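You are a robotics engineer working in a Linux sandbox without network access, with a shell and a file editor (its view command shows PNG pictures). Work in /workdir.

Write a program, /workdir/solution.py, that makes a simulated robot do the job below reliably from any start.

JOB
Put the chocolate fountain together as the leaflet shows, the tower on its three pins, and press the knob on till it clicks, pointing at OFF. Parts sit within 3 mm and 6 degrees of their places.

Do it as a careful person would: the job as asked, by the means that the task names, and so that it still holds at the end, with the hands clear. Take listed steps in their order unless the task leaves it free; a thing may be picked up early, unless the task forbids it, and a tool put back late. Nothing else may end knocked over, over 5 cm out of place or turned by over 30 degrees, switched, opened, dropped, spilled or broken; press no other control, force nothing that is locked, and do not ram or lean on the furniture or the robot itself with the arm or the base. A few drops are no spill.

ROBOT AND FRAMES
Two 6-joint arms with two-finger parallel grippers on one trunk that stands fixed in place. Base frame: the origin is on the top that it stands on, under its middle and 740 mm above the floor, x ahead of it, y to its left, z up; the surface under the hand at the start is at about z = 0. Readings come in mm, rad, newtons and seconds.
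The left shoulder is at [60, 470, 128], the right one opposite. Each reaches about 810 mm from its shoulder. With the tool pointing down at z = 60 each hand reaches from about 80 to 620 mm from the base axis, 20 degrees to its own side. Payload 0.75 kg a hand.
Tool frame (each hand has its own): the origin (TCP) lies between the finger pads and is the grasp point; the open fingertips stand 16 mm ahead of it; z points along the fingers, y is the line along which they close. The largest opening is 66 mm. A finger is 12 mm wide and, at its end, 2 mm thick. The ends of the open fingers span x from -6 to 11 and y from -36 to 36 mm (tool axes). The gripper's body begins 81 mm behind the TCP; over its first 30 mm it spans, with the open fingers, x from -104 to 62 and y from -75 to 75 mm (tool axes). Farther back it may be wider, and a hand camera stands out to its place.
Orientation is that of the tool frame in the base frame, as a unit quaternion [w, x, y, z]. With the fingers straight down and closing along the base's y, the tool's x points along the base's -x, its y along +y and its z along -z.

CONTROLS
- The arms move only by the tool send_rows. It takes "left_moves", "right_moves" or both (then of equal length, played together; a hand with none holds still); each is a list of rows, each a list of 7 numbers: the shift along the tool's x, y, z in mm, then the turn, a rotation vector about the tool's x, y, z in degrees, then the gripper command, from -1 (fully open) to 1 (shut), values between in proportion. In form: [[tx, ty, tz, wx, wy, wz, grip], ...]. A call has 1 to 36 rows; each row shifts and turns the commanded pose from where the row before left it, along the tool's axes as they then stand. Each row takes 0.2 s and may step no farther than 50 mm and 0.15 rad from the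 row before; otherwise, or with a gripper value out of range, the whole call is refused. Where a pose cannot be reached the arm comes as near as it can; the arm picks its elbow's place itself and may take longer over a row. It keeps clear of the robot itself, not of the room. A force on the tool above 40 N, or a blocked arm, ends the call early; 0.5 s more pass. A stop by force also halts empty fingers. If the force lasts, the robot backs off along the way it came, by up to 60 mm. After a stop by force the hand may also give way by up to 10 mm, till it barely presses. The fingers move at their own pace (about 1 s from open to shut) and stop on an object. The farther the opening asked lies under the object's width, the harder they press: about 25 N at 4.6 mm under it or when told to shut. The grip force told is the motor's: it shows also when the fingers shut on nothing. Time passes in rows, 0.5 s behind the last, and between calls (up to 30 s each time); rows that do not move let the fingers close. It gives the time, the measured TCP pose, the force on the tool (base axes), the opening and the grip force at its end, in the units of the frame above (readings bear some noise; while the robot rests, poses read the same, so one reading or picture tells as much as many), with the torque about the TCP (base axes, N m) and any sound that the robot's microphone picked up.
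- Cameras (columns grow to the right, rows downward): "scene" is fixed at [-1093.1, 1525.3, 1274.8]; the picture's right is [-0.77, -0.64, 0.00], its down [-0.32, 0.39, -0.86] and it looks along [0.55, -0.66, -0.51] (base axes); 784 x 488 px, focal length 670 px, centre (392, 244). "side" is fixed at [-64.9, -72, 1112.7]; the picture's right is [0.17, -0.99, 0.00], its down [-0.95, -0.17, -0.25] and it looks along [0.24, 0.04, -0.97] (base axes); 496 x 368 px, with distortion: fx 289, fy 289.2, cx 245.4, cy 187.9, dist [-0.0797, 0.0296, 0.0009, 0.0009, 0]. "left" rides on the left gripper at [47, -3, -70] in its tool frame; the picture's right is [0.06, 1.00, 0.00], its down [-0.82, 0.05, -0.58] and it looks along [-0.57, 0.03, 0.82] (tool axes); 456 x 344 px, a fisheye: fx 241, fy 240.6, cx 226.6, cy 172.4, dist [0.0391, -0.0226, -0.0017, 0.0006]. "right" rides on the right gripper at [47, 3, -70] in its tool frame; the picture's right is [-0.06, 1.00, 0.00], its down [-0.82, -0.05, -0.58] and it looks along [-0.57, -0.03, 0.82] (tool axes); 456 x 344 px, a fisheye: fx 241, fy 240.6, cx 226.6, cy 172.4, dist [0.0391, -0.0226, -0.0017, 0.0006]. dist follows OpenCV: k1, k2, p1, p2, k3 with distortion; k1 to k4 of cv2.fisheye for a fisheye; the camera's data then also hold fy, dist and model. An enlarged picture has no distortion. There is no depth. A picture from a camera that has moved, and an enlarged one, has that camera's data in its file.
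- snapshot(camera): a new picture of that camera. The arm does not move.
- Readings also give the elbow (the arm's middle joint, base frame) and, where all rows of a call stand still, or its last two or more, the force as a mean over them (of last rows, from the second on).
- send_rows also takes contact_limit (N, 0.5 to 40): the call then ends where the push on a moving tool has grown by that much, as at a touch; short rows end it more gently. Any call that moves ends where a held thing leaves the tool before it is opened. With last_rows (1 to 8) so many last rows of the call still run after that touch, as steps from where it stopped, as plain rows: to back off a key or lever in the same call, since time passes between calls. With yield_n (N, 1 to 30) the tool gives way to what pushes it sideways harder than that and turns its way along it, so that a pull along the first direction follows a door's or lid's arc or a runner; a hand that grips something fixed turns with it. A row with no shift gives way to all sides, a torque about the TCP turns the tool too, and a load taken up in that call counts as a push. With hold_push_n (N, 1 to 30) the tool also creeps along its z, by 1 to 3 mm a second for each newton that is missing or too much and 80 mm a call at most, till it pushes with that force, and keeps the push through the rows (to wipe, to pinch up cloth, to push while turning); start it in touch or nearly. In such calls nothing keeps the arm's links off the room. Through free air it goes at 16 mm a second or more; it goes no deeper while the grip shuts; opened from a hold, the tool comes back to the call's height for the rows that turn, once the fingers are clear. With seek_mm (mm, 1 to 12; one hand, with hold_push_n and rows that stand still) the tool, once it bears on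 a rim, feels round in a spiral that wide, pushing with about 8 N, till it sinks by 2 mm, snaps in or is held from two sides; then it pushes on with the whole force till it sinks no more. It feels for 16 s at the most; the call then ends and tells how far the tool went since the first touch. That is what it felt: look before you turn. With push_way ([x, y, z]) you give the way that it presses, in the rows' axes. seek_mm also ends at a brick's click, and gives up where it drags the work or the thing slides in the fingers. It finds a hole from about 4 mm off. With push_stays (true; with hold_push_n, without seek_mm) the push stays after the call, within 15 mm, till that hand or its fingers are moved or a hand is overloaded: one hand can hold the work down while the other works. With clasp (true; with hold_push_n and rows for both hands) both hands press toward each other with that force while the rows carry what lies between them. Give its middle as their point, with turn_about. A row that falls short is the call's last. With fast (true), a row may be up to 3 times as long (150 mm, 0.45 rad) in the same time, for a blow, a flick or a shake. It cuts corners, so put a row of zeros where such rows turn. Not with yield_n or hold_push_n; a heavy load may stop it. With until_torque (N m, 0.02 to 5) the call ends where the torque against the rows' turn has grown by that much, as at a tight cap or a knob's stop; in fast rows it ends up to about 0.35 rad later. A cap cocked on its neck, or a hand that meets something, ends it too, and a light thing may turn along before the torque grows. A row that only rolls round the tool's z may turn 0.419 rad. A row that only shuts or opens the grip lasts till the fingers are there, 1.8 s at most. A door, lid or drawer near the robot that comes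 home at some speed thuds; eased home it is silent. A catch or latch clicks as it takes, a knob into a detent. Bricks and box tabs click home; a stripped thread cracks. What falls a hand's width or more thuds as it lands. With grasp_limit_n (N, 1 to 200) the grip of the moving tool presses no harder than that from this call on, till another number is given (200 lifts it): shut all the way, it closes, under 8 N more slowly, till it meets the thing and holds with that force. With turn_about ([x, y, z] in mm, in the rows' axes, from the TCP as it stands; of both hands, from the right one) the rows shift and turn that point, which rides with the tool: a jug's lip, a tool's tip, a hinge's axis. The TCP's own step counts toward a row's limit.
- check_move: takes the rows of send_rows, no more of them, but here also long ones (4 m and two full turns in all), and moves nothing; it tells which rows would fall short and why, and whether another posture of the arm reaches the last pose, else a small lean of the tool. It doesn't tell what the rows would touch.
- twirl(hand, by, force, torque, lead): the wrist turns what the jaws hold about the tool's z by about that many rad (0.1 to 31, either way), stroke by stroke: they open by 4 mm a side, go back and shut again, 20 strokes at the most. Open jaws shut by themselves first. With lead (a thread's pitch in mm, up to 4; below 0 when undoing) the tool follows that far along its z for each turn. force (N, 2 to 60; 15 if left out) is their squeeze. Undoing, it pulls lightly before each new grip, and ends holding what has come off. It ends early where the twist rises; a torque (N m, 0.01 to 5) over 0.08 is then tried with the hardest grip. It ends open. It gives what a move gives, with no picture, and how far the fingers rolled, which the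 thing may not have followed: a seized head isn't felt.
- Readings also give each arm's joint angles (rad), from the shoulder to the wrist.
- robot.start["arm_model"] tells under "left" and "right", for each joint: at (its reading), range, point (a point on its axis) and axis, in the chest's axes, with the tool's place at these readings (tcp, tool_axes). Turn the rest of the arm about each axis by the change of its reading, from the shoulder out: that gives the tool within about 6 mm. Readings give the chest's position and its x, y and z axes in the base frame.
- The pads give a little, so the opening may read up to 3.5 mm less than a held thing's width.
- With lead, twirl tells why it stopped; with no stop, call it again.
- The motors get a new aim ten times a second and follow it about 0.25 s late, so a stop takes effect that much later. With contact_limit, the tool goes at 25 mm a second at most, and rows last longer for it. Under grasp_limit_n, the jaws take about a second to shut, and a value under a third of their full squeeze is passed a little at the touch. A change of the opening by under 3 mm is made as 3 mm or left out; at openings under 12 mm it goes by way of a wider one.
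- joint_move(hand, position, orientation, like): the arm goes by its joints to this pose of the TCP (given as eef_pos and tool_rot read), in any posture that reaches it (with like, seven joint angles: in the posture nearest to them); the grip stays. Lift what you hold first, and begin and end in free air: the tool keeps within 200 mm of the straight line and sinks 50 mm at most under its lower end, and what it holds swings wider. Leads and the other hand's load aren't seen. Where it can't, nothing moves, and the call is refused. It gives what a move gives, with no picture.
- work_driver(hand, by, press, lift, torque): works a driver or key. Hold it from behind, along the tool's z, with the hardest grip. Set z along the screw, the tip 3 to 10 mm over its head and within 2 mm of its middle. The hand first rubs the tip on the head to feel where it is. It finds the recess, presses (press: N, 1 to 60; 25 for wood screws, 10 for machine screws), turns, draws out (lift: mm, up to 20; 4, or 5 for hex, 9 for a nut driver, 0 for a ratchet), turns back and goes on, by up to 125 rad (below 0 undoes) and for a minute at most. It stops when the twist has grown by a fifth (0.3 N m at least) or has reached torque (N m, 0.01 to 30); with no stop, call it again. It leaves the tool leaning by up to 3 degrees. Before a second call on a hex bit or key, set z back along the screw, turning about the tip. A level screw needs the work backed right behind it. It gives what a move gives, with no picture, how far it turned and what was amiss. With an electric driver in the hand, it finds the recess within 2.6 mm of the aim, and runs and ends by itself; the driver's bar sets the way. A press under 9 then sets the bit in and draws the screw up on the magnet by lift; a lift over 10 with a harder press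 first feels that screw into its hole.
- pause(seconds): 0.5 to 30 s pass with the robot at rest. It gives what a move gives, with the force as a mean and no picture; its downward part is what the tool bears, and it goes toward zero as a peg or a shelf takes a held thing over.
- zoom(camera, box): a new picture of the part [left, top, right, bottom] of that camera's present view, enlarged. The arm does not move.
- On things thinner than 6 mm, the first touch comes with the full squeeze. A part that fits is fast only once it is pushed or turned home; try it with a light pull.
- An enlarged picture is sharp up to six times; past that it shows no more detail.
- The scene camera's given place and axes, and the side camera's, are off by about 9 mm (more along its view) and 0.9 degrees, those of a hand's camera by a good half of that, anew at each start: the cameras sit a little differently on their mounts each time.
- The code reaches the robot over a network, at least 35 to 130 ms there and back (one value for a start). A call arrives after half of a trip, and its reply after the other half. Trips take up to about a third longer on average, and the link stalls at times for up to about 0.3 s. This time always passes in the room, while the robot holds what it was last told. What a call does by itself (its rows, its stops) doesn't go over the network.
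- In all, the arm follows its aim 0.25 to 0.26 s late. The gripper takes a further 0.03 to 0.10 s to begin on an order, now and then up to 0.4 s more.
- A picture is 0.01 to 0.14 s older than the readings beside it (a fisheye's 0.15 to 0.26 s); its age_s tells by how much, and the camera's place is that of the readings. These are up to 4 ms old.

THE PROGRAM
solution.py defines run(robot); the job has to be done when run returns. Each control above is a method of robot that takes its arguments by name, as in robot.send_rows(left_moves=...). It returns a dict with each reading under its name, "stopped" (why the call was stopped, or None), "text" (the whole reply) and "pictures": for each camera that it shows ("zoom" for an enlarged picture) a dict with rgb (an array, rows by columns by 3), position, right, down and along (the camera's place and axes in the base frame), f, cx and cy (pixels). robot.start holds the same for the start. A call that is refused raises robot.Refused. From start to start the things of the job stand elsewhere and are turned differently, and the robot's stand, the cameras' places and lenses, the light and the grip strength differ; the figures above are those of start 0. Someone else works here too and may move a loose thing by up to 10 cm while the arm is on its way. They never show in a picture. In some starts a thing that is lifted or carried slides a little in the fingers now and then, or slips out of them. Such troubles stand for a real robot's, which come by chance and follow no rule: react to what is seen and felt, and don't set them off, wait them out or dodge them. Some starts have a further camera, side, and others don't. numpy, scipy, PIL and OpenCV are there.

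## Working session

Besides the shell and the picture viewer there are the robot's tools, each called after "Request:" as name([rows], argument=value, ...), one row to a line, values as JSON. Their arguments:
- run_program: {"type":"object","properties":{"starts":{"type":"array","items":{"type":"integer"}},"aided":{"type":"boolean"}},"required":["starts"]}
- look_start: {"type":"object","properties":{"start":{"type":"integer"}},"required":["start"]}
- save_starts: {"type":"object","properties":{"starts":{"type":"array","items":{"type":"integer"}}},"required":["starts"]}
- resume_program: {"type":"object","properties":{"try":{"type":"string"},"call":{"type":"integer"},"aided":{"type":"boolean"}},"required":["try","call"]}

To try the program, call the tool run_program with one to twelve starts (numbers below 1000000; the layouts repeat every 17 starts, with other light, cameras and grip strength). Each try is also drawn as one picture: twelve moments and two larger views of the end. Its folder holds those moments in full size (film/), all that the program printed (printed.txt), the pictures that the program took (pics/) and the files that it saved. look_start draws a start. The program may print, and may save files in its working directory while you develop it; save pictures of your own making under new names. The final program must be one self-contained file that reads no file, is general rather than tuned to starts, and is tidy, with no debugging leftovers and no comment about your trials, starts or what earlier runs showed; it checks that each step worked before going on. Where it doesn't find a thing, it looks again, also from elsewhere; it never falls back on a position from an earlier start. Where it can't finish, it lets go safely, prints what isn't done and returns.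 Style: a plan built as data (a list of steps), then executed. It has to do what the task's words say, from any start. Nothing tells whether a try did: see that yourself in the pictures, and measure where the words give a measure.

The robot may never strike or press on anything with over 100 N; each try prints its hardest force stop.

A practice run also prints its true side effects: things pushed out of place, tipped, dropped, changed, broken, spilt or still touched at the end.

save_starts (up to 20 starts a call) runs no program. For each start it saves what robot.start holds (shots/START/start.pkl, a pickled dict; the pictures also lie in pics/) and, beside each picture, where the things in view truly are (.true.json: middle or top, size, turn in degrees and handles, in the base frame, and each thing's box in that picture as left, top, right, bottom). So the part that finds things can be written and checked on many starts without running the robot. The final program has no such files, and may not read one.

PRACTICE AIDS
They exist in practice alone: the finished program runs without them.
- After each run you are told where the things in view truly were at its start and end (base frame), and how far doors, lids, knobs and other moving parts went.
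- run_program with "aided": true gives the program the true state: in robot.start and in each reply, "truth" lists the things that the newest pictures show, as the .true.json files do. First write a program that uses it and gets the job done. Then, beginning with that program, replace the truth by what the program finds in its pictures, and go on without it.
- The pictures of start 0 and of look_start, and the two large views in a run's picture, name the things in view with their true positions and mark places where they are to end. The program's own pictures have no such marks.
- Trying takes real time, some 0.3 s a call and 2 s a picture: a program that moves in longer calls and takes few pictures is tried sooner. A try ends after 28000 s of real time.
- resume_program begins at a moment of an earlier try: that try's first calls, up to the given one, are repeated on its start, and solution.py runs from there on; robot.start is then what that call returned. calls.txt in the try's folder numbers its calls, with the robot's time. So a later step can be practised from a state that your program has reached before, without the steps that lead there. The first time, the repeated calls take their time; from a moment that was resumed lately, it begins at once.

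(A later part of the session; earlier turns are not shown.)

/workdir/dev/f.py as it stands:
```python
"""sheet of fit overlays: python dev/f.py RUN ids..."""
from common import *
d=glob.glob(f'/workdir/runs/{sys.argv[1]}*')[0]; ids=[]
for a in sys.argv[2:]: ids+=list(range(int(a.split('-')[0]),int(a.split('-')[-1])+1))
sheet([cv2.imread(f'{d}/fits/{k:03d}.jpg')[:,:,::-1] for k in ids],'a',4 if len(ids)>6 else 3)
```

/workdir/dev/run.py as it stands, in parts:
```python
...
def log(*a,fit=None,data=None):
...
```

View /workdir/v/b.png

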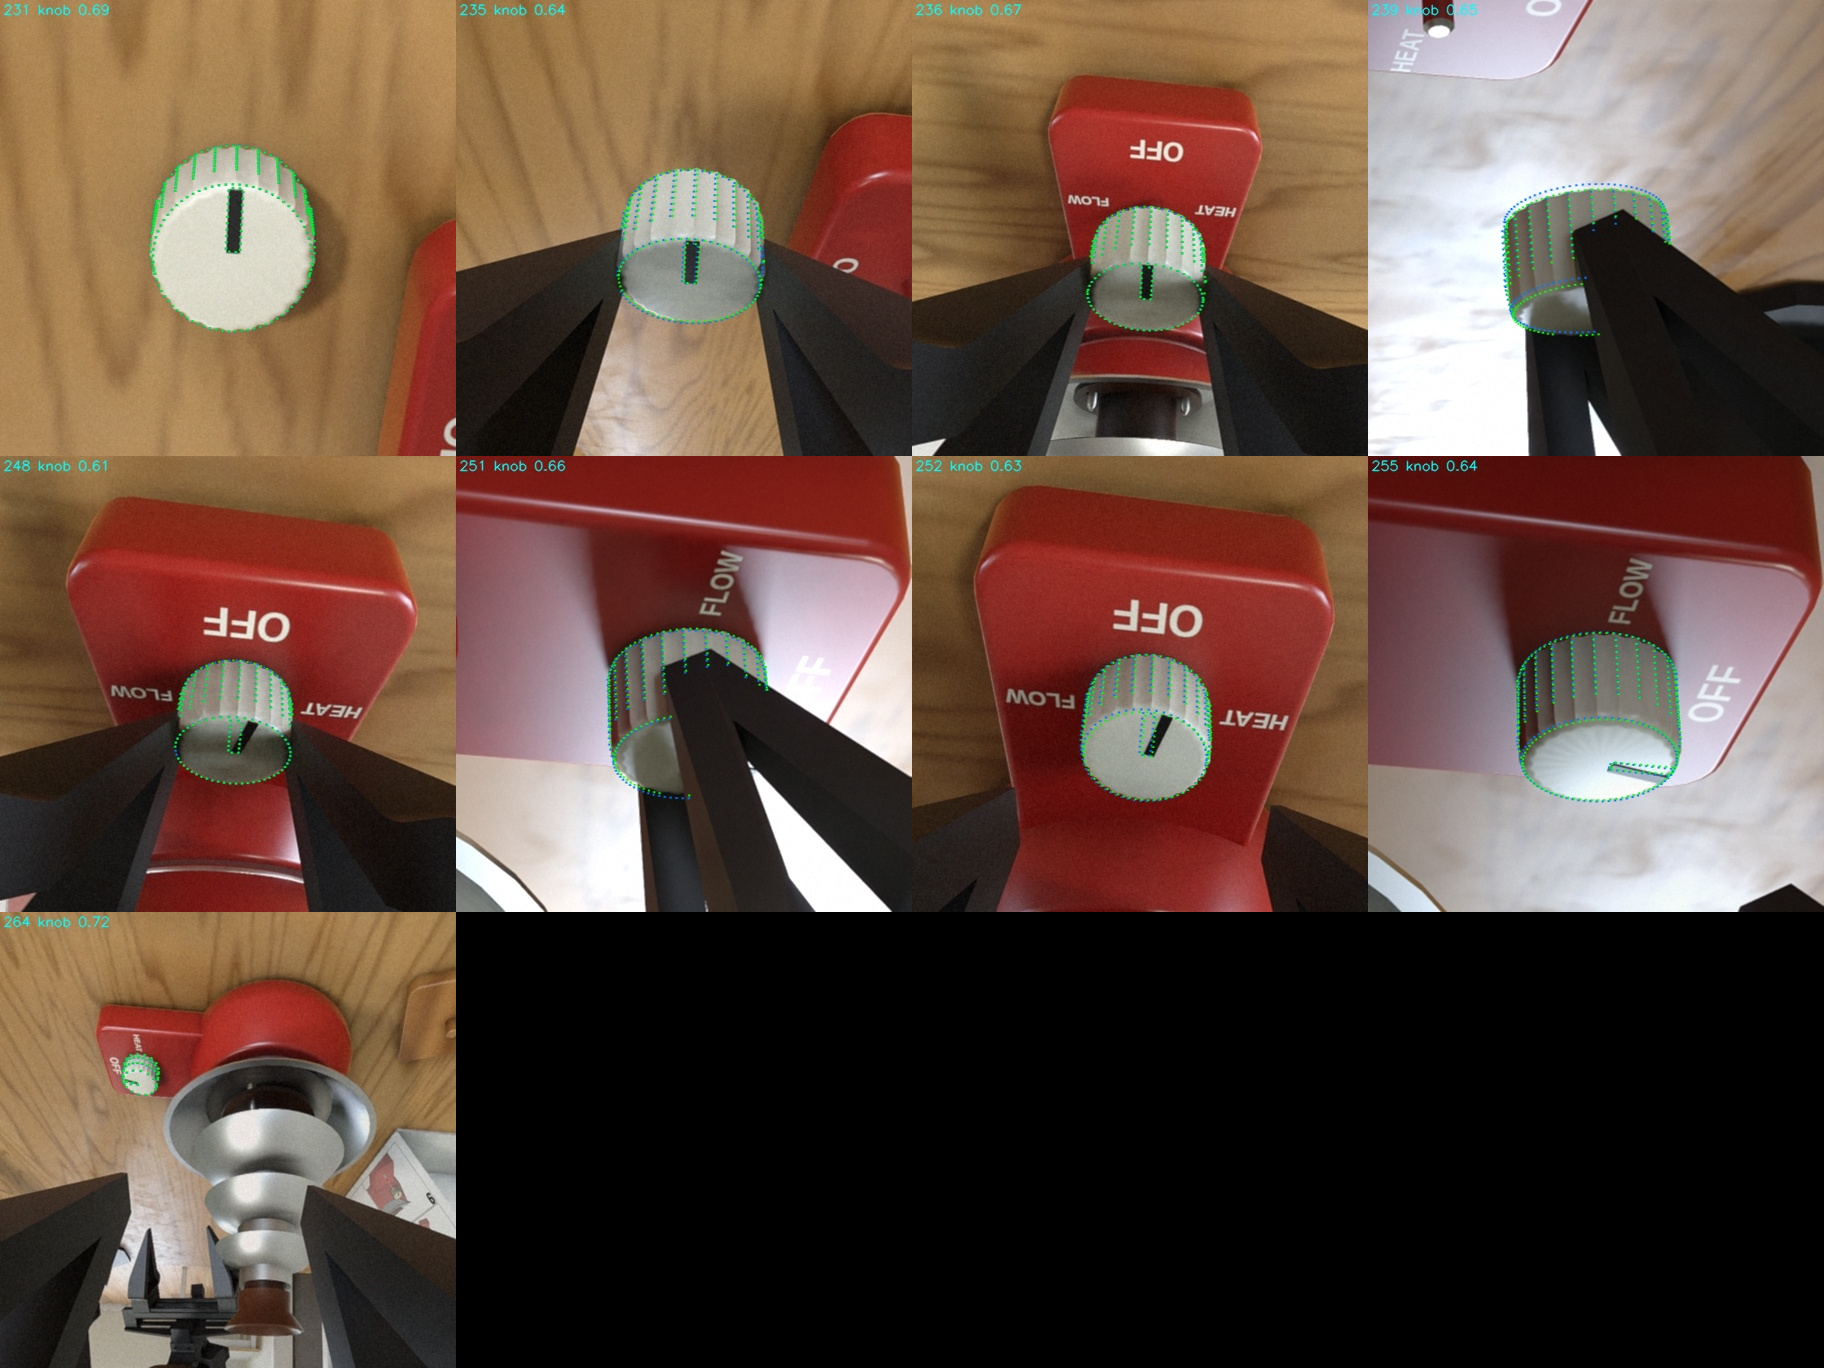

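View /workdir/v/a.png

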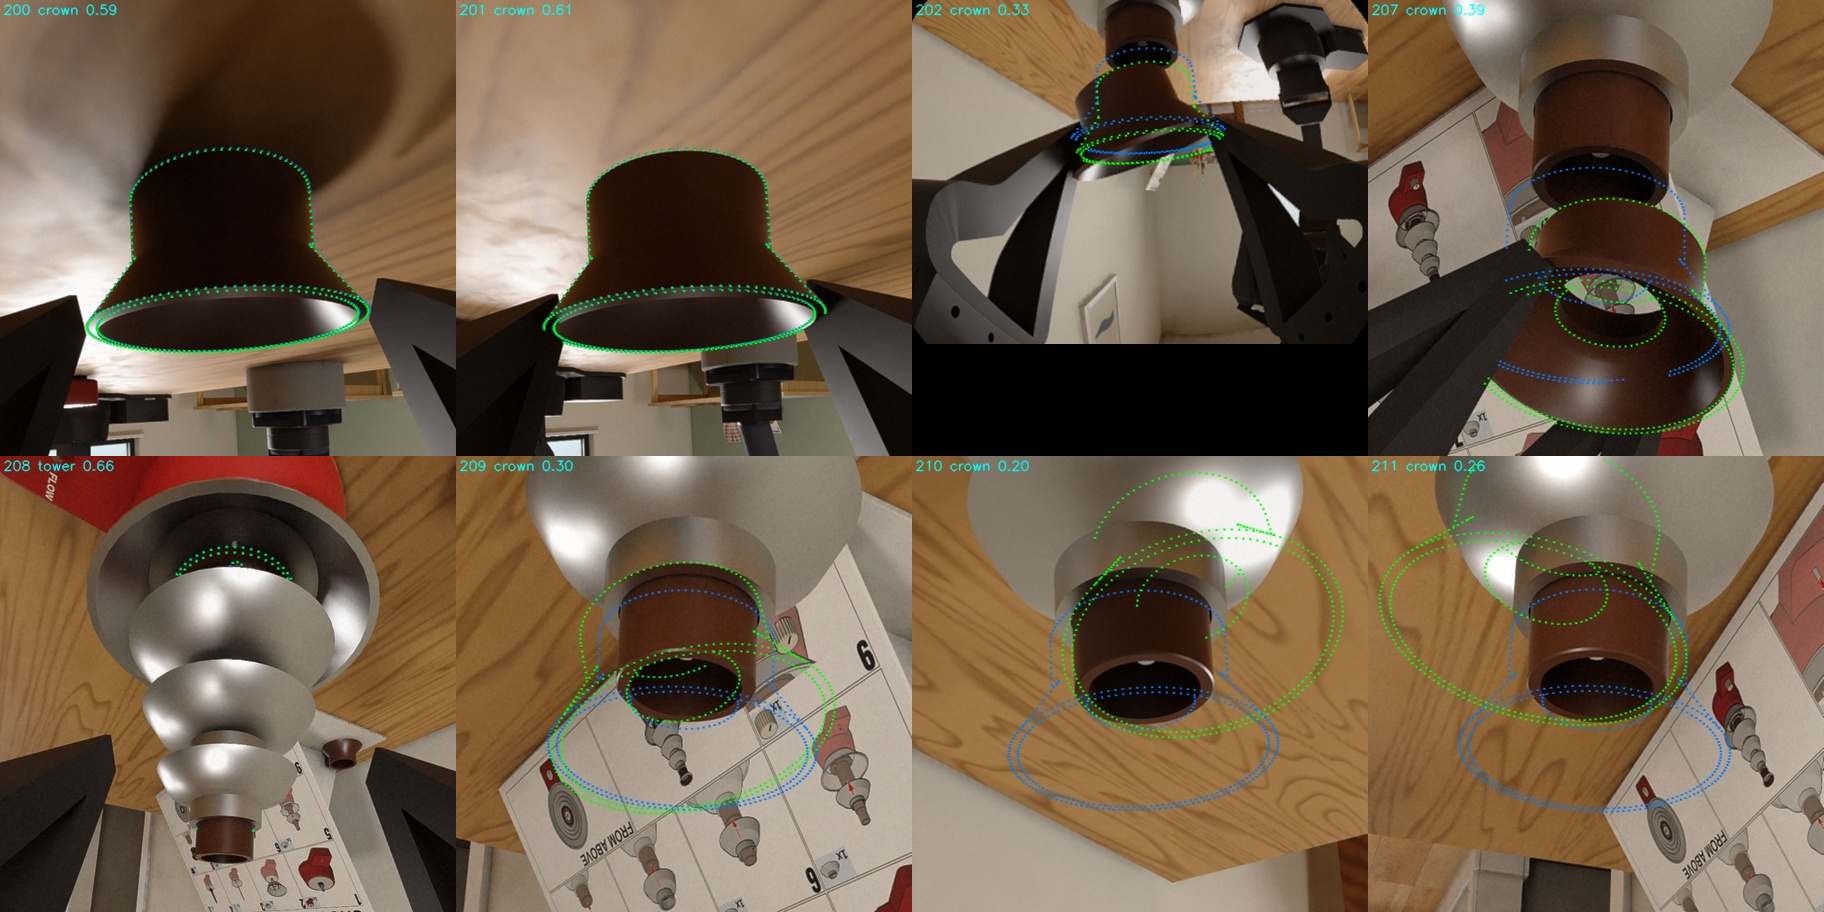

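```bash
cd /workdir; sed -n '/STATE 2/,/STATE 3/p' runs/030_start310/log.txt | cut -c1-150 | grep -v "calm\| measure basin" | sed -e 's/; the commanded pose.*//' | head -90; sed -n '/STATE 7/,/STATE 8/p' runs/030_start309/log.txt | cut -c1-150 | grep -v "calm\| measure"
```

```text
107 STATE 2 t 225.10 cpu 20.66
110 . measure tower left True 0.82 280 0.80 [ 0.1  -1.84  0.19 -0.03  0.1  -0.01] #55
110 turn tower [0.14 0.07 0.   0.23 0.22 0.   0.52 0.44 0.28 0.25 0.13 0.07] 15 #56
110 . measure tower left True 0.79 301 0.00 [-0.01  0.01  0.04  0.03 -0.01  0.13] #57
110 move tower left 0.75 basin [ 0.   0.  11.9] [ 0.64  0.07 -0.77]
113 . measure tower left True 0.86 165 0.50 [-0.58 -0.88  0.23 -0.08  0.04 -0.04] #58
115 . measure tower left True 0.84 115 0.80 [ 0.24 -0.17 -1.01  0.07 -0.03  0.01] #59
120 . measure tower left True 0.83 125 0.30 [-0.12 -0.08  0.43  0.08 -0.   -0.  ] #60
122 gap tower 30.50 30.70
124 . measure tower left True 0.82 124 0.40 [0.74 0.5  0.11 0.11 0.08 0.  ] #61
127 . measure tower left True 0.77 122 4.40 [ 0.07 -0.22 -1.96 -0.34 -0.17  0.  ] #62
128 . measure tower right True 0.89 208 2.40 [ 1.5   1.52 -0.54 -0.41 -0.35 -0.  ] #65
128 look True [  0.79   2.63 169.93  -0.36  -0.76   0.06] 30.00
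133 at gate [  0.01   0.69 160.81   0.15   0.05  -0.14]
136 . measure tower left True 0.76 122 1.50 [-0.11 -0.16 -1.03  0.03  0.06  0.  ] #66
137 . measure tower right True 0.82 215 0.90 [ 0.84  0.71  0.26 -0.09 -0.12  0.  ] #69
137 look True [  1.15   1.25 151.16   0.07  -0.5    0.04] 30.00
139 . measure tower left True 0.75 122 1.00 [-0.17 -0.22 -0.75  0.03  0.13  0.  ] #70
140 . measure tower right True 0.79 291 3.00 [ 1.09  0.61 -0.89 -0.34 -0.03  0.77] #73
140 look True [ 0.19 -0.27 20.38 -0.17 -0.22  0.38] 30.00
145 at gate [-0.6   1.45 15.7   0.25  0.25  0.33]
148 SLID tower 0.65 0.77 0.98 [-2.67  4.41 -0.5   1.84  1.13  0.  ]
148 . measure tower left True 0.77 119 0.10 [-2.67  4.41 -0.5   1.84  1.13  0.  ] #74
149 . measure tower right True 0.80 288 2.50 [ 1.5   0.25  0.08 -0.49 -0.34  1.38] #77
149 look True [ 1.58 -0.77 13.42  0.23  0.31  1.38] 30.00
150 REPLY send_rows {'the left tool went since the first touch': [0.2, -1.0, -0.7]}
151 SLID tower 0.66 0.78 1.38 [-4.26  4.48  0.4   1.9   1.72  0.02]
151 . measure tower left True 0.78 115 0.20 [-4.26  4.48  0.4   1.9   1.72  0.02] #78
152 . measure tower right True 0.80 286 2.90 [ 1.08  1.27 -0.26 -0.12 -0.15 -1.5 ] #81
152 look True [ 0.34  0.27 13.52  0.95  0.92 -0.92] 29.50
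155 . measure tower left True 0.78 116 0.30 [-0.25 -0.18 -0.26  0.04  0.13 -0.01] #82
156 . measure tower right True 0.79 291 2.80 [ 0.94  1.12 -0.25 -0.06  0.02  0.37] #85
156 look True [ 0.9  -0.69 19.35 -0.08 -0.12  0.08] 29.50
157 at gate [ 0.23 -0.12 17.35 -0.01  0.01  0.12]
160 SLID tower 0.70 0.78 1.10 [-2.63  4.34 -0.25  1.74  1.05  0.02]
160 . measure tower left True 0.78 118 0.10 [-2.63  4.34 -0.25  1.74  1.05  0.02] #86
161 . measure tower right True 0.79 286 2.40 [ 1.59  0.52  0.06 -0.2  -0.24 -0.69] #89
161 look True [ 0.89 -0.4  13.31  0.35  0.54  0.16] 29.50
162 REPLY send_rows {'the left tool went since the first touch': [-2.5, 0.4, -0.9]}
163 . measure tower left True 0.78 119 0.70 [-0.59 -0.01  0.47 -0.06  0.16 -0.01] #90
164 . measure tower right True 0.81 287 4.10 [-0.21  1.68  0.29  0.16  0.27 -1.46] #93
164 look True [ 2.01 -0.57 13.23 -0.06 -0.98 -4.8 ] 29.50
165 TROUBLE the tower does not go down
168 . measure tower left True 0.79 117 0.00 [-0.12  0.06  0.12  0.03  0.02  0.  ] #94
168 move tower left 0.59 basin [ 0.   0.  11.9] [ 0.33 -0.63 -0.71]
169 . measure tower left True 0.79 117 0.00 [-0.04  0.12  0.11  0.03 -0.02  0.01] #95
170 . measure tower right True 0.88 210 1.00 [0.56 0.87 0.67 0.13 0.   0.02] #98
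170 look True [  1.61   0.76 165.73   0.54  -0.69  -5.19] 29.50
173 at gate [  0.08  -0.29 161.74  -0.12   0.05  -0.06]
175 . measure tower left True 0.75 119 0.10 [-0.18 -0.05  0.02 -0.02  0.06 -0.  ] #99
176 . measure tower right True 0.84 212 1.10 [0.25 1.14 0.1  0.16 0.07 0.01] #102
176 look True [  0.94  -0.44 154.28   0.04  -0.09  -0.03] 29.50
178 . measure tower left True 0.77 119 0.00 [-0.1  -0.01 -0.01 -0.02  0.05 -0.  ] #103
179 . measure tower right True 0.79 292 1.60 [ 0.85  1.   -0.29 -0.03  0.03 -0.36] #106
179 look True [ 0.61 -0.33 20.61 -0.23 -0.09 -0.25] 29.50
181 at gate [ 0.22 -0.17 16.71  0.22 -0.02 -0.2 ]
184 SLID tower 0.71 0.77 0.62 [-1.89  3.03  0.03  1.12  0.74  0.  ]
184 . measure tower left True 0.77 119 0.00 [-1.89  3.03  0.03  1.12  0.74  0.  ] #107
185 . measure tower right True 0.80 288 0.90 [ 0.72  0.79 -0.42  0.09 -0.05  0.11] #110
185 look True [ 0.42 -0.43 13.07  0.19  0.49  0.59] 29.50
186 REPLY send_rows {'the left tool went since the first touch': [0.3, 0.7, -0.9]}
187 . measure tower left True 0.71 119 2.00 [-0.84  0.54  0.82  0.04  0.18  0.04] #111
188 measure tower right False 0.77 286 30.00 [-2.26  3.97  0.24  1.01  0.99 -0.17] #114
188 look True [ 3.83 -3.53 12.45 -1.28 -0.84 -1.18] 29.50
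191 . measure tower left True 0.76 120 0.50 [-0.24  0.07  0.53  0.    0.12  0.01] #115
192 . measure tower right True 0.80 291 4.10 [-0.48  2.02  0.31  0.29  0.28  0.13] #118
192 look True [ 0.34  2.26 18.99  0.3   0.13  0.01] 29.50
193 at gate [ 0.22 -0.26 17.7   0.07 -0.15 -0.08]
196 . measure tower left True 0.72 120 1.00 [-0.28  0.72  0.36  0.1   0.01  0.04] #119
197 measure tower right False 0.78 287 28.80 [-1.39  3.76 -0.17  1.07  0.8  -0.21] #122
197 look True [ 2.3  -3.94 12.89 -1.14 -0.33  0.5 ] 29.50
198 REPLY send_rows {'the left tool went since the first touch': [-0.5, -0.8, -0.8]}
199 SLID tower 0.60 0.75 1.86 [-4.66  5.88  1.44  2.15  1.78  0.02]
199 . measure tower left True 0.75 122 0.20 [-4.66  5.88  1.44  2.15  1.78  0.02] #123
200 . measure tower right True 0.80 286 1.30 [ 0.91  1.25 -0.29  0.25 -0.03 -0.27] #126
200 look True [ 2.04 -0.44 13.39  0.33 -0.42 -1.47] 29.50
201 TROUBLE the tower does not go down
204 . measure tower left True 0.74 122 0.10 [-0.25 -0.13 -0.05 -0.08  0.06 -0.01] #127
204 move tower left 6.16 None [400. 440.   0.] [ 0.39 -0.65 -0.65]
208 SLID tower 0.75 0.75 9.89 [ 1.02 -0.23 -2.68 -0.09 -0.4  -0.  ]
208 . measure tower left True 0.75 115 0.40 [ 1.02 -0.23 -2.68 -0.09 -0.4  -0.  ] #128
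208 look True [ 1.61  1.68 43.22  0.14 -0.61 -0.04] 29.50
210 . measure tower left True 0.75 115 0.10 [ 0.3  -0.07 -0.08 -0.03 -0.15  0.  ] #129
210 look True [ 1.53  1.6  -0.68  0.15 -0.48  0.27] 29.50
213 . measure tower left True 0.85 69 1.00 [ 0.18  0.54 -2.42  0.18  0.41  0.  ] #130
213 look True [ 1.72  1.94 -2.26  0.11 -0.17  0.27] 52.50
215 . measure tower left True 0.83 286 0.30 [-0.14  1.39  0.14  0.23  0.09  0.02] #131
215 turn tower [0.24 0.16 0.12 0.15 0.08 0.13 0.16 0.13 0.14 0.15 0.56 0.47] 14 #132
215 . measure tower left True 0.81 296 0.00 [ 0.07 -0.01  0.19 -0.01  0.04  0.04] #133
215 move tower left 0.75 basin [ 0.   0.  11.9] [ 0.42 -0.27 -0.87]
324 STATE 7 t 669.20 cpu 46.34
327 turn knob [0.06 0.06 0.08 0.06 0.   0.06 0.1  0.1  0.09 0.1  0.08 0.21 0.28 0.9  0.92 0.91 0.88 0.22 0.1  0.05 0.07 0.07 0.05 0.07 0.03 0.07 0.04 
327 move knob left 19.07 None [505. 440.   0.] [-0.42 -0.07 -0.91]
335 gap knob 27.90 28.60
340 look True [-1.29 -0.83 41.14 -0.36  0.65 -0.15] 27.90
342 look True [ 0.1  -0.58 -0.7  -0.34  0.25 -0.05] 27.90
345 look True [-0.09 -1.04 -0.48  0.37 -0.69  0.29] 40.80
345 move knob left 9.85 base [-112.1    0.    30.3] [ 0.01 -0.84 -0.55]
356 gap knob 27.60 28.60
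364 SLID knob 0.67 0.66 7.53 [-0.21  0.61 -0.25  1.26  1.63 -3.79]
365 look True [-9.26 46.19 31.28  1.35  2.08 -3.78] 27.00
365 TROUBLE the left arm cannot reach along its line
368 move knob left 18.08 None [540. 370.   0.] [ 0.15 -0.81 -0.57]
374 look True [ 0.69  1.36 40.11 -0.07 -0.49 -0.17] 27.00
376 look True [-0.02  0.02  0.25 -0.12  0.09 -0.49] 27.00
379 look True [ 0.1  -0.72 -0.56 -0.37  0.52 -1.33] 34.20
379 move knob left 10.15 base [-112.1    0.    30.3] [ 0.43  0.7  -0.57]
388 gap knob 27.60 28.60
396 look True [-9.71 45.58 31.33 -0.42 -0.09 -0.27] 27.60
399 look True [-0.35  1.08 15.8   0.29  0.09  0.12] 27.60
403 at gate [-0.27 -0.01 14.22  0.11  0.02 -0.3 ]
406 look True [ 0.41 -0.53  7.24  0.19  0.13 -0.08] 27.60
409 look True [ 0.51 -0.65  0.66 -0.14  0.21  0.45] 27.60
410 REPLY send_rows {'heard': 'snap'}
414 look True [ 0.12  0.14 -0.75  1.29 -0.5  -0.48] 33.60
414 RESULT knob [ 0.2  -0.08 -0.58] 0.75 0.43
414 STATE 8 t 892.60 cpu 63.46
```

```bash
cd /workdir; sed -n 75,204p src/d_pictures.py
```

```text
class Outline:
    """The edges of a shape that one picture should show, with the shape at a pose in the camera's frame."""

    def __init__(self, picture, shape, pose, others, spacing=5):
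        self.picture = picture
        eye = inv(pose)[:3, 3]
        step = np.clip(spacing * norm(eye) / picture.f[0], 0.8, 8)
        points, tangents, outward = (np.vstack(a) for a in zip(*(solid.edges(eye, step) for solid in shape)))
        seen = apply(pose, points)
        keep = (seen[:, 2] > 15) & picture.holds(picture.project(seen))
        points, tangents, lifted = points[keep], tangents[keep], apply(pose, points + 0.12 * outward)[keep]
        keep = np.ones(len(points), bool)
        for other, other_pose in [(shape, pose), *others]:
            keep[keep] = ~hidden(other, other_pose, lifted[keep])
        self.points, self.tangents = points[keep], tangents[keep]

    def pixels(self, pose):
        return self.picture.project(apply(pose, self.points))

    def normals(self, pose):
        along = unit(self.picture.project(apply(pose, self.points + 0.05 * self.tangents)) - self.pixels(pose))
        return along[:, ::-1] * [-1, 1]

    def rates(self, pose):
        """How the pixels move with each of the pose's six freedoms."""
        pixels = self.pixels(pose)
        return np.dstack([(self.pixels(pose @ nudge(1e-4 * e)) - pixels) / 1e-4 for e in np.eye(6)])

    def find_edges(self, pose, level, reach):
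        """Offsets (pixels) and weights of the edges that cross each point's normal."""
        profile = self.picture.edge_profiles(level, self.pixels(pose), self.normals(pose), reach + 1)
        before, here, after = profile[:, :-2], profile[:, 1:-1], profile[:, 2:]
        peak = (here > before) & (here >= after)
        fine = 0.5 * (before - after) / np.minimum(before - 2 * here + after, -1e-9)
        return (np.arange(-reach, reach + 1) + np.where(peak, fine, 0)) * 2 ** level, peak * clearness(here)

    def shifts(self, pose, level, reach, count):
        """The shifts across the picture, up to some pixels, at which the outline meets most edges."""
        slopes = self.picture.slopes(level)
        reach = int(reach / 2 ** level) + 1
        pad = reach + 2
        pixels = np.round(self.pixels(pose) / 2 ** level).astype(int) + pad
        normals = self.normals(pose)
        bins = np.round(np.arctan2(normals[:, 1], normals[:, 0]) / np.pi * 12).astype(int) % 12
        score = np.zeros((2 * reach + 1,) * 2, np.float32)
        for b in np.unique(bins):
            doubled = np.float32([np.cos(b * np.pi / 6), np.sin(b * np.pi / 6)])
            across = np.maximum(slopes @ doubled - 0.5 * norm(slopes, axis=2), 0)
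            answer = np.pad(across / (across + 2 * EDGE_HALF ** 2), pad, constant_values=0.1)
            for u, v in pixels[bins == b]:
                score += answer[v - reach:v + reach + 1, u - reach:u + reach + 1]
        v, u = np.nonzero(score >= cv2.dilate(score, np.ones((5, 5))))
        best = np.argsort(-score[v, u])[:count]
        best = best[score[v, u][best] >= 0.75 * score.max()]
        return (np.column_stack([u, v])[best] - reach) * 2.0 ** level


class Fit:
    """A shape's pose in the camera's frame, drawn from a guess with a spread onto the edges of pictures."""

    def __init__(self, pictures, shape, guess, spread, others=(), pose=None):
        self.pictures, self.shape, self.others = pictures, shape, others
        self.guess, self.prior = guess, inv(spread + np.diag([1e-4] * 3 + [1e-8] * 3))
        self.pose = guess if pose is None else pose
        self.information = np.zeros((6, 6))
        self.pull = np.zeros(6)
        self.match, self.count = 0.0, 0

    def outlines(self, spacing=5):
        outlines = [Outline(picture, self.shape, self.pose, self.others, spacing) for picture in self.pictures]
        return [outline for outline in outlines if len(outline.points) >= 6]

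    def settle(self, widths):
        """Draws the outline to edges within ever smaller widths (pixels)."""
        for width in widths:
            level = int(np.clip(np.log2(width / 1.5), 0, 3))
            terms = []
            for outline in self.outlines(5 if level == 0 else 8):
                rates = np.einsum("nik,ni->nk", outline.rates(self.pose), outline.normals(self.pose))
                offsets, weights = outline.find_edges(self.pose, level, int(3 * width / 2 ** level) + 2)
                terms.append((rates, offsets, weights))
            if not terms:
                self.match, self.count = 0.0, 0
                return self
            rates, offsets, weights = (np.vstack(a) for a in zip(*terms))
            strayed = six_of(inv(self.guess) @ self.pose)
            change = np.zeros(6)
            for _ in range(6):
                near = weights * np.exp(-0.5 * ((offsets - (rates @ change)[:, None]) / width) ** 2)
                total = near.sum(1)
                aim = (near * offsets).sum(1) / (total + 1e-9)
                trust = total / (total + 0.25) / (2 * width) ** 2
                self.information = rates.T @ (rates * trust[:, None])
                pull = rates.T @ (trust * aim)
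                change = np.linalg.solve(self.information + self.prior, pull - self.prior @ strayed)
            self.pull = pull - self.information @ change
            self.pose = self.pose @ nudge(change)
            self.match, self.count = near.max(1).mean(), len(near)
        return self

    def surprise(self):
        strayed = six_of(inv(self.guess) @ self.pose)
        return strayed @ self.prior @ strayed


def fit_shape(pictures, shape, guess, spread, others=(), tries=3):
    """The best fit near a guess: shifts across the first picture are searched, the rest is drawn in."""
    best = Fit(pictures, shape, guess, spread, others)
    outline = Outline(pictures[0], shape, guess, others, 6)
    if len(outline.points) < 6:
        return best
    rates = outline.rates(guess)
    shift_rate = rates.mean(0)
    shift_spread = shift_rate @ spread @ shift_rate.T + np.eye(2)
    gain = spread @ shift_rate.T @ inv(shift_spread)
    rest = spread - gain @ shift_rate @ spread
    across = np.einsum("nik,ni->nk", rates, outline.normals(guess))
    blur = np.sqrt(np.einsum("nk,kl,nl->n", across, rest, across).mean())
    extent = outline.pixels(guess).std(0).max()
    level = int(np.clip(np.log2(min(max(blur, 1), extent / 8) + 1e-3), 0, 3))
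    reach = min(3 * np.sqrt(np.linalg.eigvalsh(shift_spread)[-1]) + 2, 200)
    widths = [w for w in (12, 8, 5, 3.3, 2.2) if w <= max(1.5 * 2 ** level, min(blur, extent / 8), 2.2)] + [1.5, 1.1]
    fits = []
    for shift in outline.shifts(guess, level, reach, tries):
        pose = guess @ nudge(gain @ shift)
        missing = outline.pixels(guess).mean(0) + shift - outline.pixels(pose).mean(0)
        fits.append(Fit(pictures, shape, guess, spread, others, pose @ nudge(gain @ missing)).settle(widths))
    return max(fits, key=lambda fit: fit.match - 0.002 * fit.surprise()).settle([1.1])
```

```bash
cd /workdir/dev; python f.py 030_start310 56 73 77 132 133 134; grep -n "TRUE" ../runs/030_start310/log.txt | head -2
```

```text
(no output)
```

View /workdir/v/a.png

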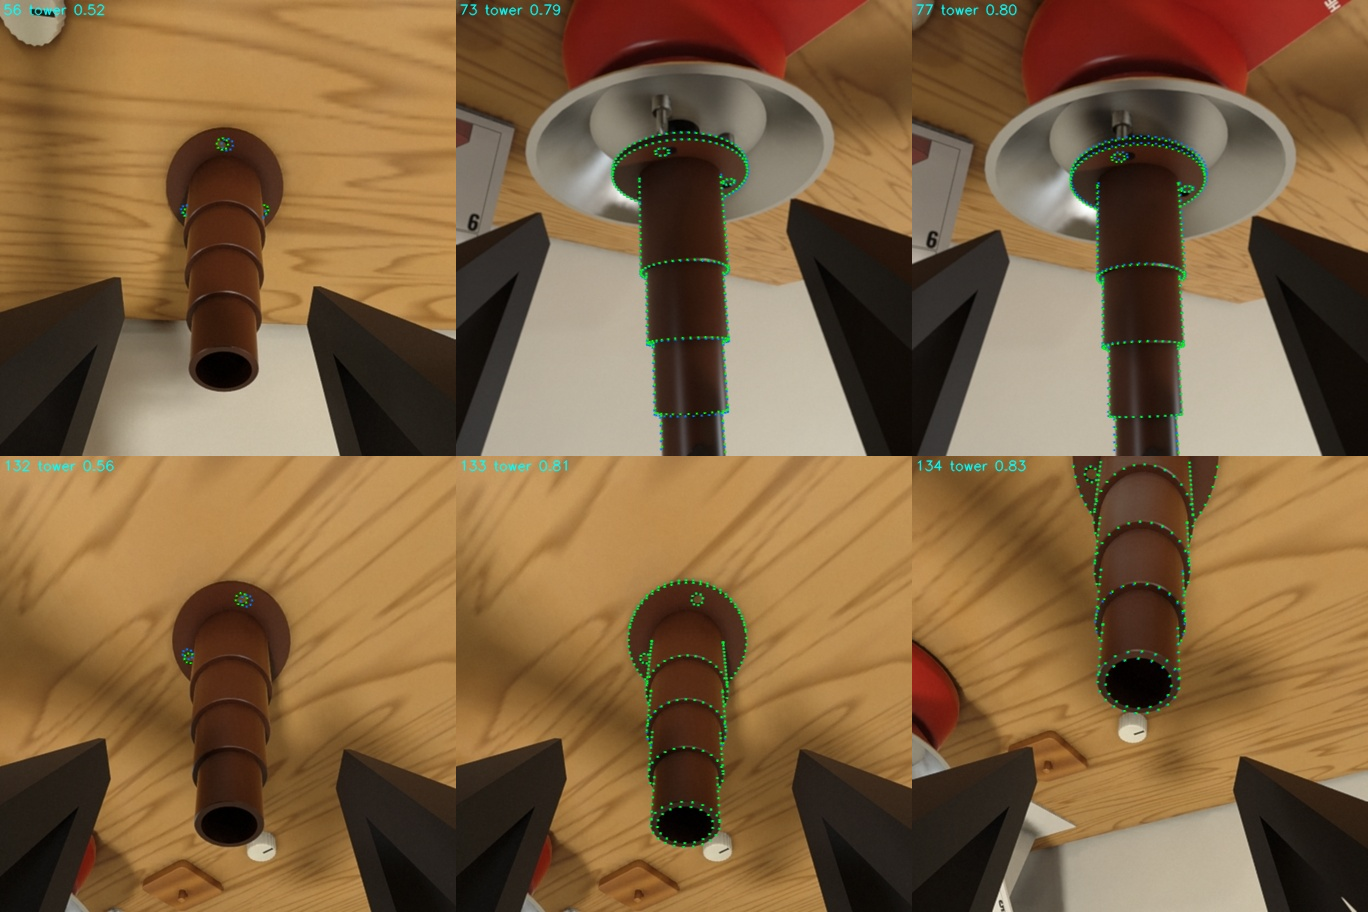

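```bash
cd /workdir; python - <<'E'
import glob,re,collections
D=collections.defaultdict(list)
for f in sorted(glob.glob('runs/0[23]*/log.txt')):
    cur=None
    for l in open(f):
        m=re.match(r'\d+ gap ([a-z ]+) ([\d.]+)',l)
        if m: cur=[float(m[2])]; D[m[1]].append(cur)
        m=re.match(r'\d+ look \w+ \[.*\] ([\d.]+)',l)
        if m and cur and float(m[1])<cur[0]+2 and float(m[1])!=cur[-1]: cur.append(float(m[1]))
for k,v in D.items(): print(k,len(v),' '.join('>'.join(map(str,c)) for c in v))
E
```

```text
basin 38 58.9 58.8 59.1 58.8 58.8 58.9 58.8 58.9 58.9 58.9 58.9 58.8 58.8 58.8 58.8 59.0 58.9 58.9 58.8 59.0 58.8 58.8 58.8 58.9 58.9 59.0 59.1 58.8 58.9 58.8 59.0 59.0 58.9 58.9 58.9 58.9 58.9 58.9
auger 35 20.1 19.9 20.2>19.9 20.1 20.2>19.9 19.9 20.1 19.9 19.8 19.8 20.2 20.0 20.1 19.8 20.2 20.2 20.1 20.2 20.2>19.9 19.9 19.9 20.1 20.0 19.9 20.2 20.2 20.1 20.0 20.1 20.0 20.2 19.8 20.0 20.0 20.2
tower 36 29.8 29.7 35.8 30.3 30.5 29.9 30.3 30.0>29.9 30.0>29.6 29.8 30.0>29.5 30.4 29.9 30.0 29.8 29.9 30.4 30.0 30.0>29.7 29.9 29.8>29.6 30.0 30.0 30.3>30.4>30.3 29.9 30.0 29.9>29.6 30.0 30.0>29.4 30.5>30.0>29.5 30.0 29.9 29.8>29.4 29.9 30.0>29.7 29.9>29.6
large tier 37 49.0>48.7 48.6 49.8 48.9>48.6 50.2 50.1>49.5 50.3 49.7 50.2 49.8 48.6 48.7 49.0>48.8 50.0 50.1 50.2 50.0 49.5 50.1 48.7 48.8>48.7 50.2>50.0 50.1 50.2 49.4 48.6 49.0>48.6 48.9 49.0>48.6>48.3 50.2 50.1 50.0 50.0 49.6 50.2>49.9 48.6 50.2
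middle tier 35 44.0 44.1>43.8 43.1 43.2>42.9 42.7 43.7 43.5 43.6 43.3 43.5 43.4>42.8 43.2 43.9 43.2 42.8 43.6 43.4 43.7 43.4 42.8 43.2 42.9 43.7 43.2>43.0 43.6>43.2 43.2 43.9 43.7 43.8>43.5 43.8>43.0 43.6 43.7 43.5 43.5 43.0>42.8
small tier 39 37.8>37.5 37.8 37.8 37.2>37.5>37.2 37.9 36.9 37.7 36.9 37.7 38.0 36.8 37.8 37.2 37.4 37.5>37.2>36.9 37.4 37.4>36.7 37.6 37.0 37.5 37.8 36.9 38.0>37.8 36.9>36.7 37.5 37.3 37.6 37.8 37.5 37.7 37.0 37.5>37.2 37.8>37.5 37.8 36.9 37.8 38.0>37.7 37.0 37.4>37.0
crown 47 55.8>55.5 56.3 54.6 55.2>54.9 55.0 54.7 56.4 56.1 54.7 56.6 55.2>52.8 56.2 54.7 54.7>54.4 56.4 56.4 54.7 55.2 56.5 55.0 55.8>54.7 54.8 55.2 56.3 55.5>55.0 55.4 56.4 54.9 56.2>54.5 54.6>54.1 55.1>54.0 55.4 56.4 54.9>54.7 56.4 55.2 55.0 55.5 54.7 56.5 56.4>55.8 55.2 55.4 54.8 54.5>50.2 56.4 56.2
knob 55 27.6 27.3>26.9 27.7 27.2 27.2 27.2 26.9 27.0 27.6 27.6 27.6>27.4 26.9 27.4 26.9 27.0 28.1 27.5 27.4 27.8 27.6 27.9 27.9>27.5 27.9 27.9>27.5 27.9 27.5 27.0 27.9 27.0 27.4 27.9 27.3>27.1 27.9 27.6 27.2>26.9 26.9>27.2>27.1 27.0 27.3 27.0 27.0 27.8 27.0 27.4 28.1>27.8 27.8>27.5 27.5>27.4 27.5>27.3 27.9 27.6>27.0 27.6 27.5 27.0 27.0 28.1 28.0>27.1
```

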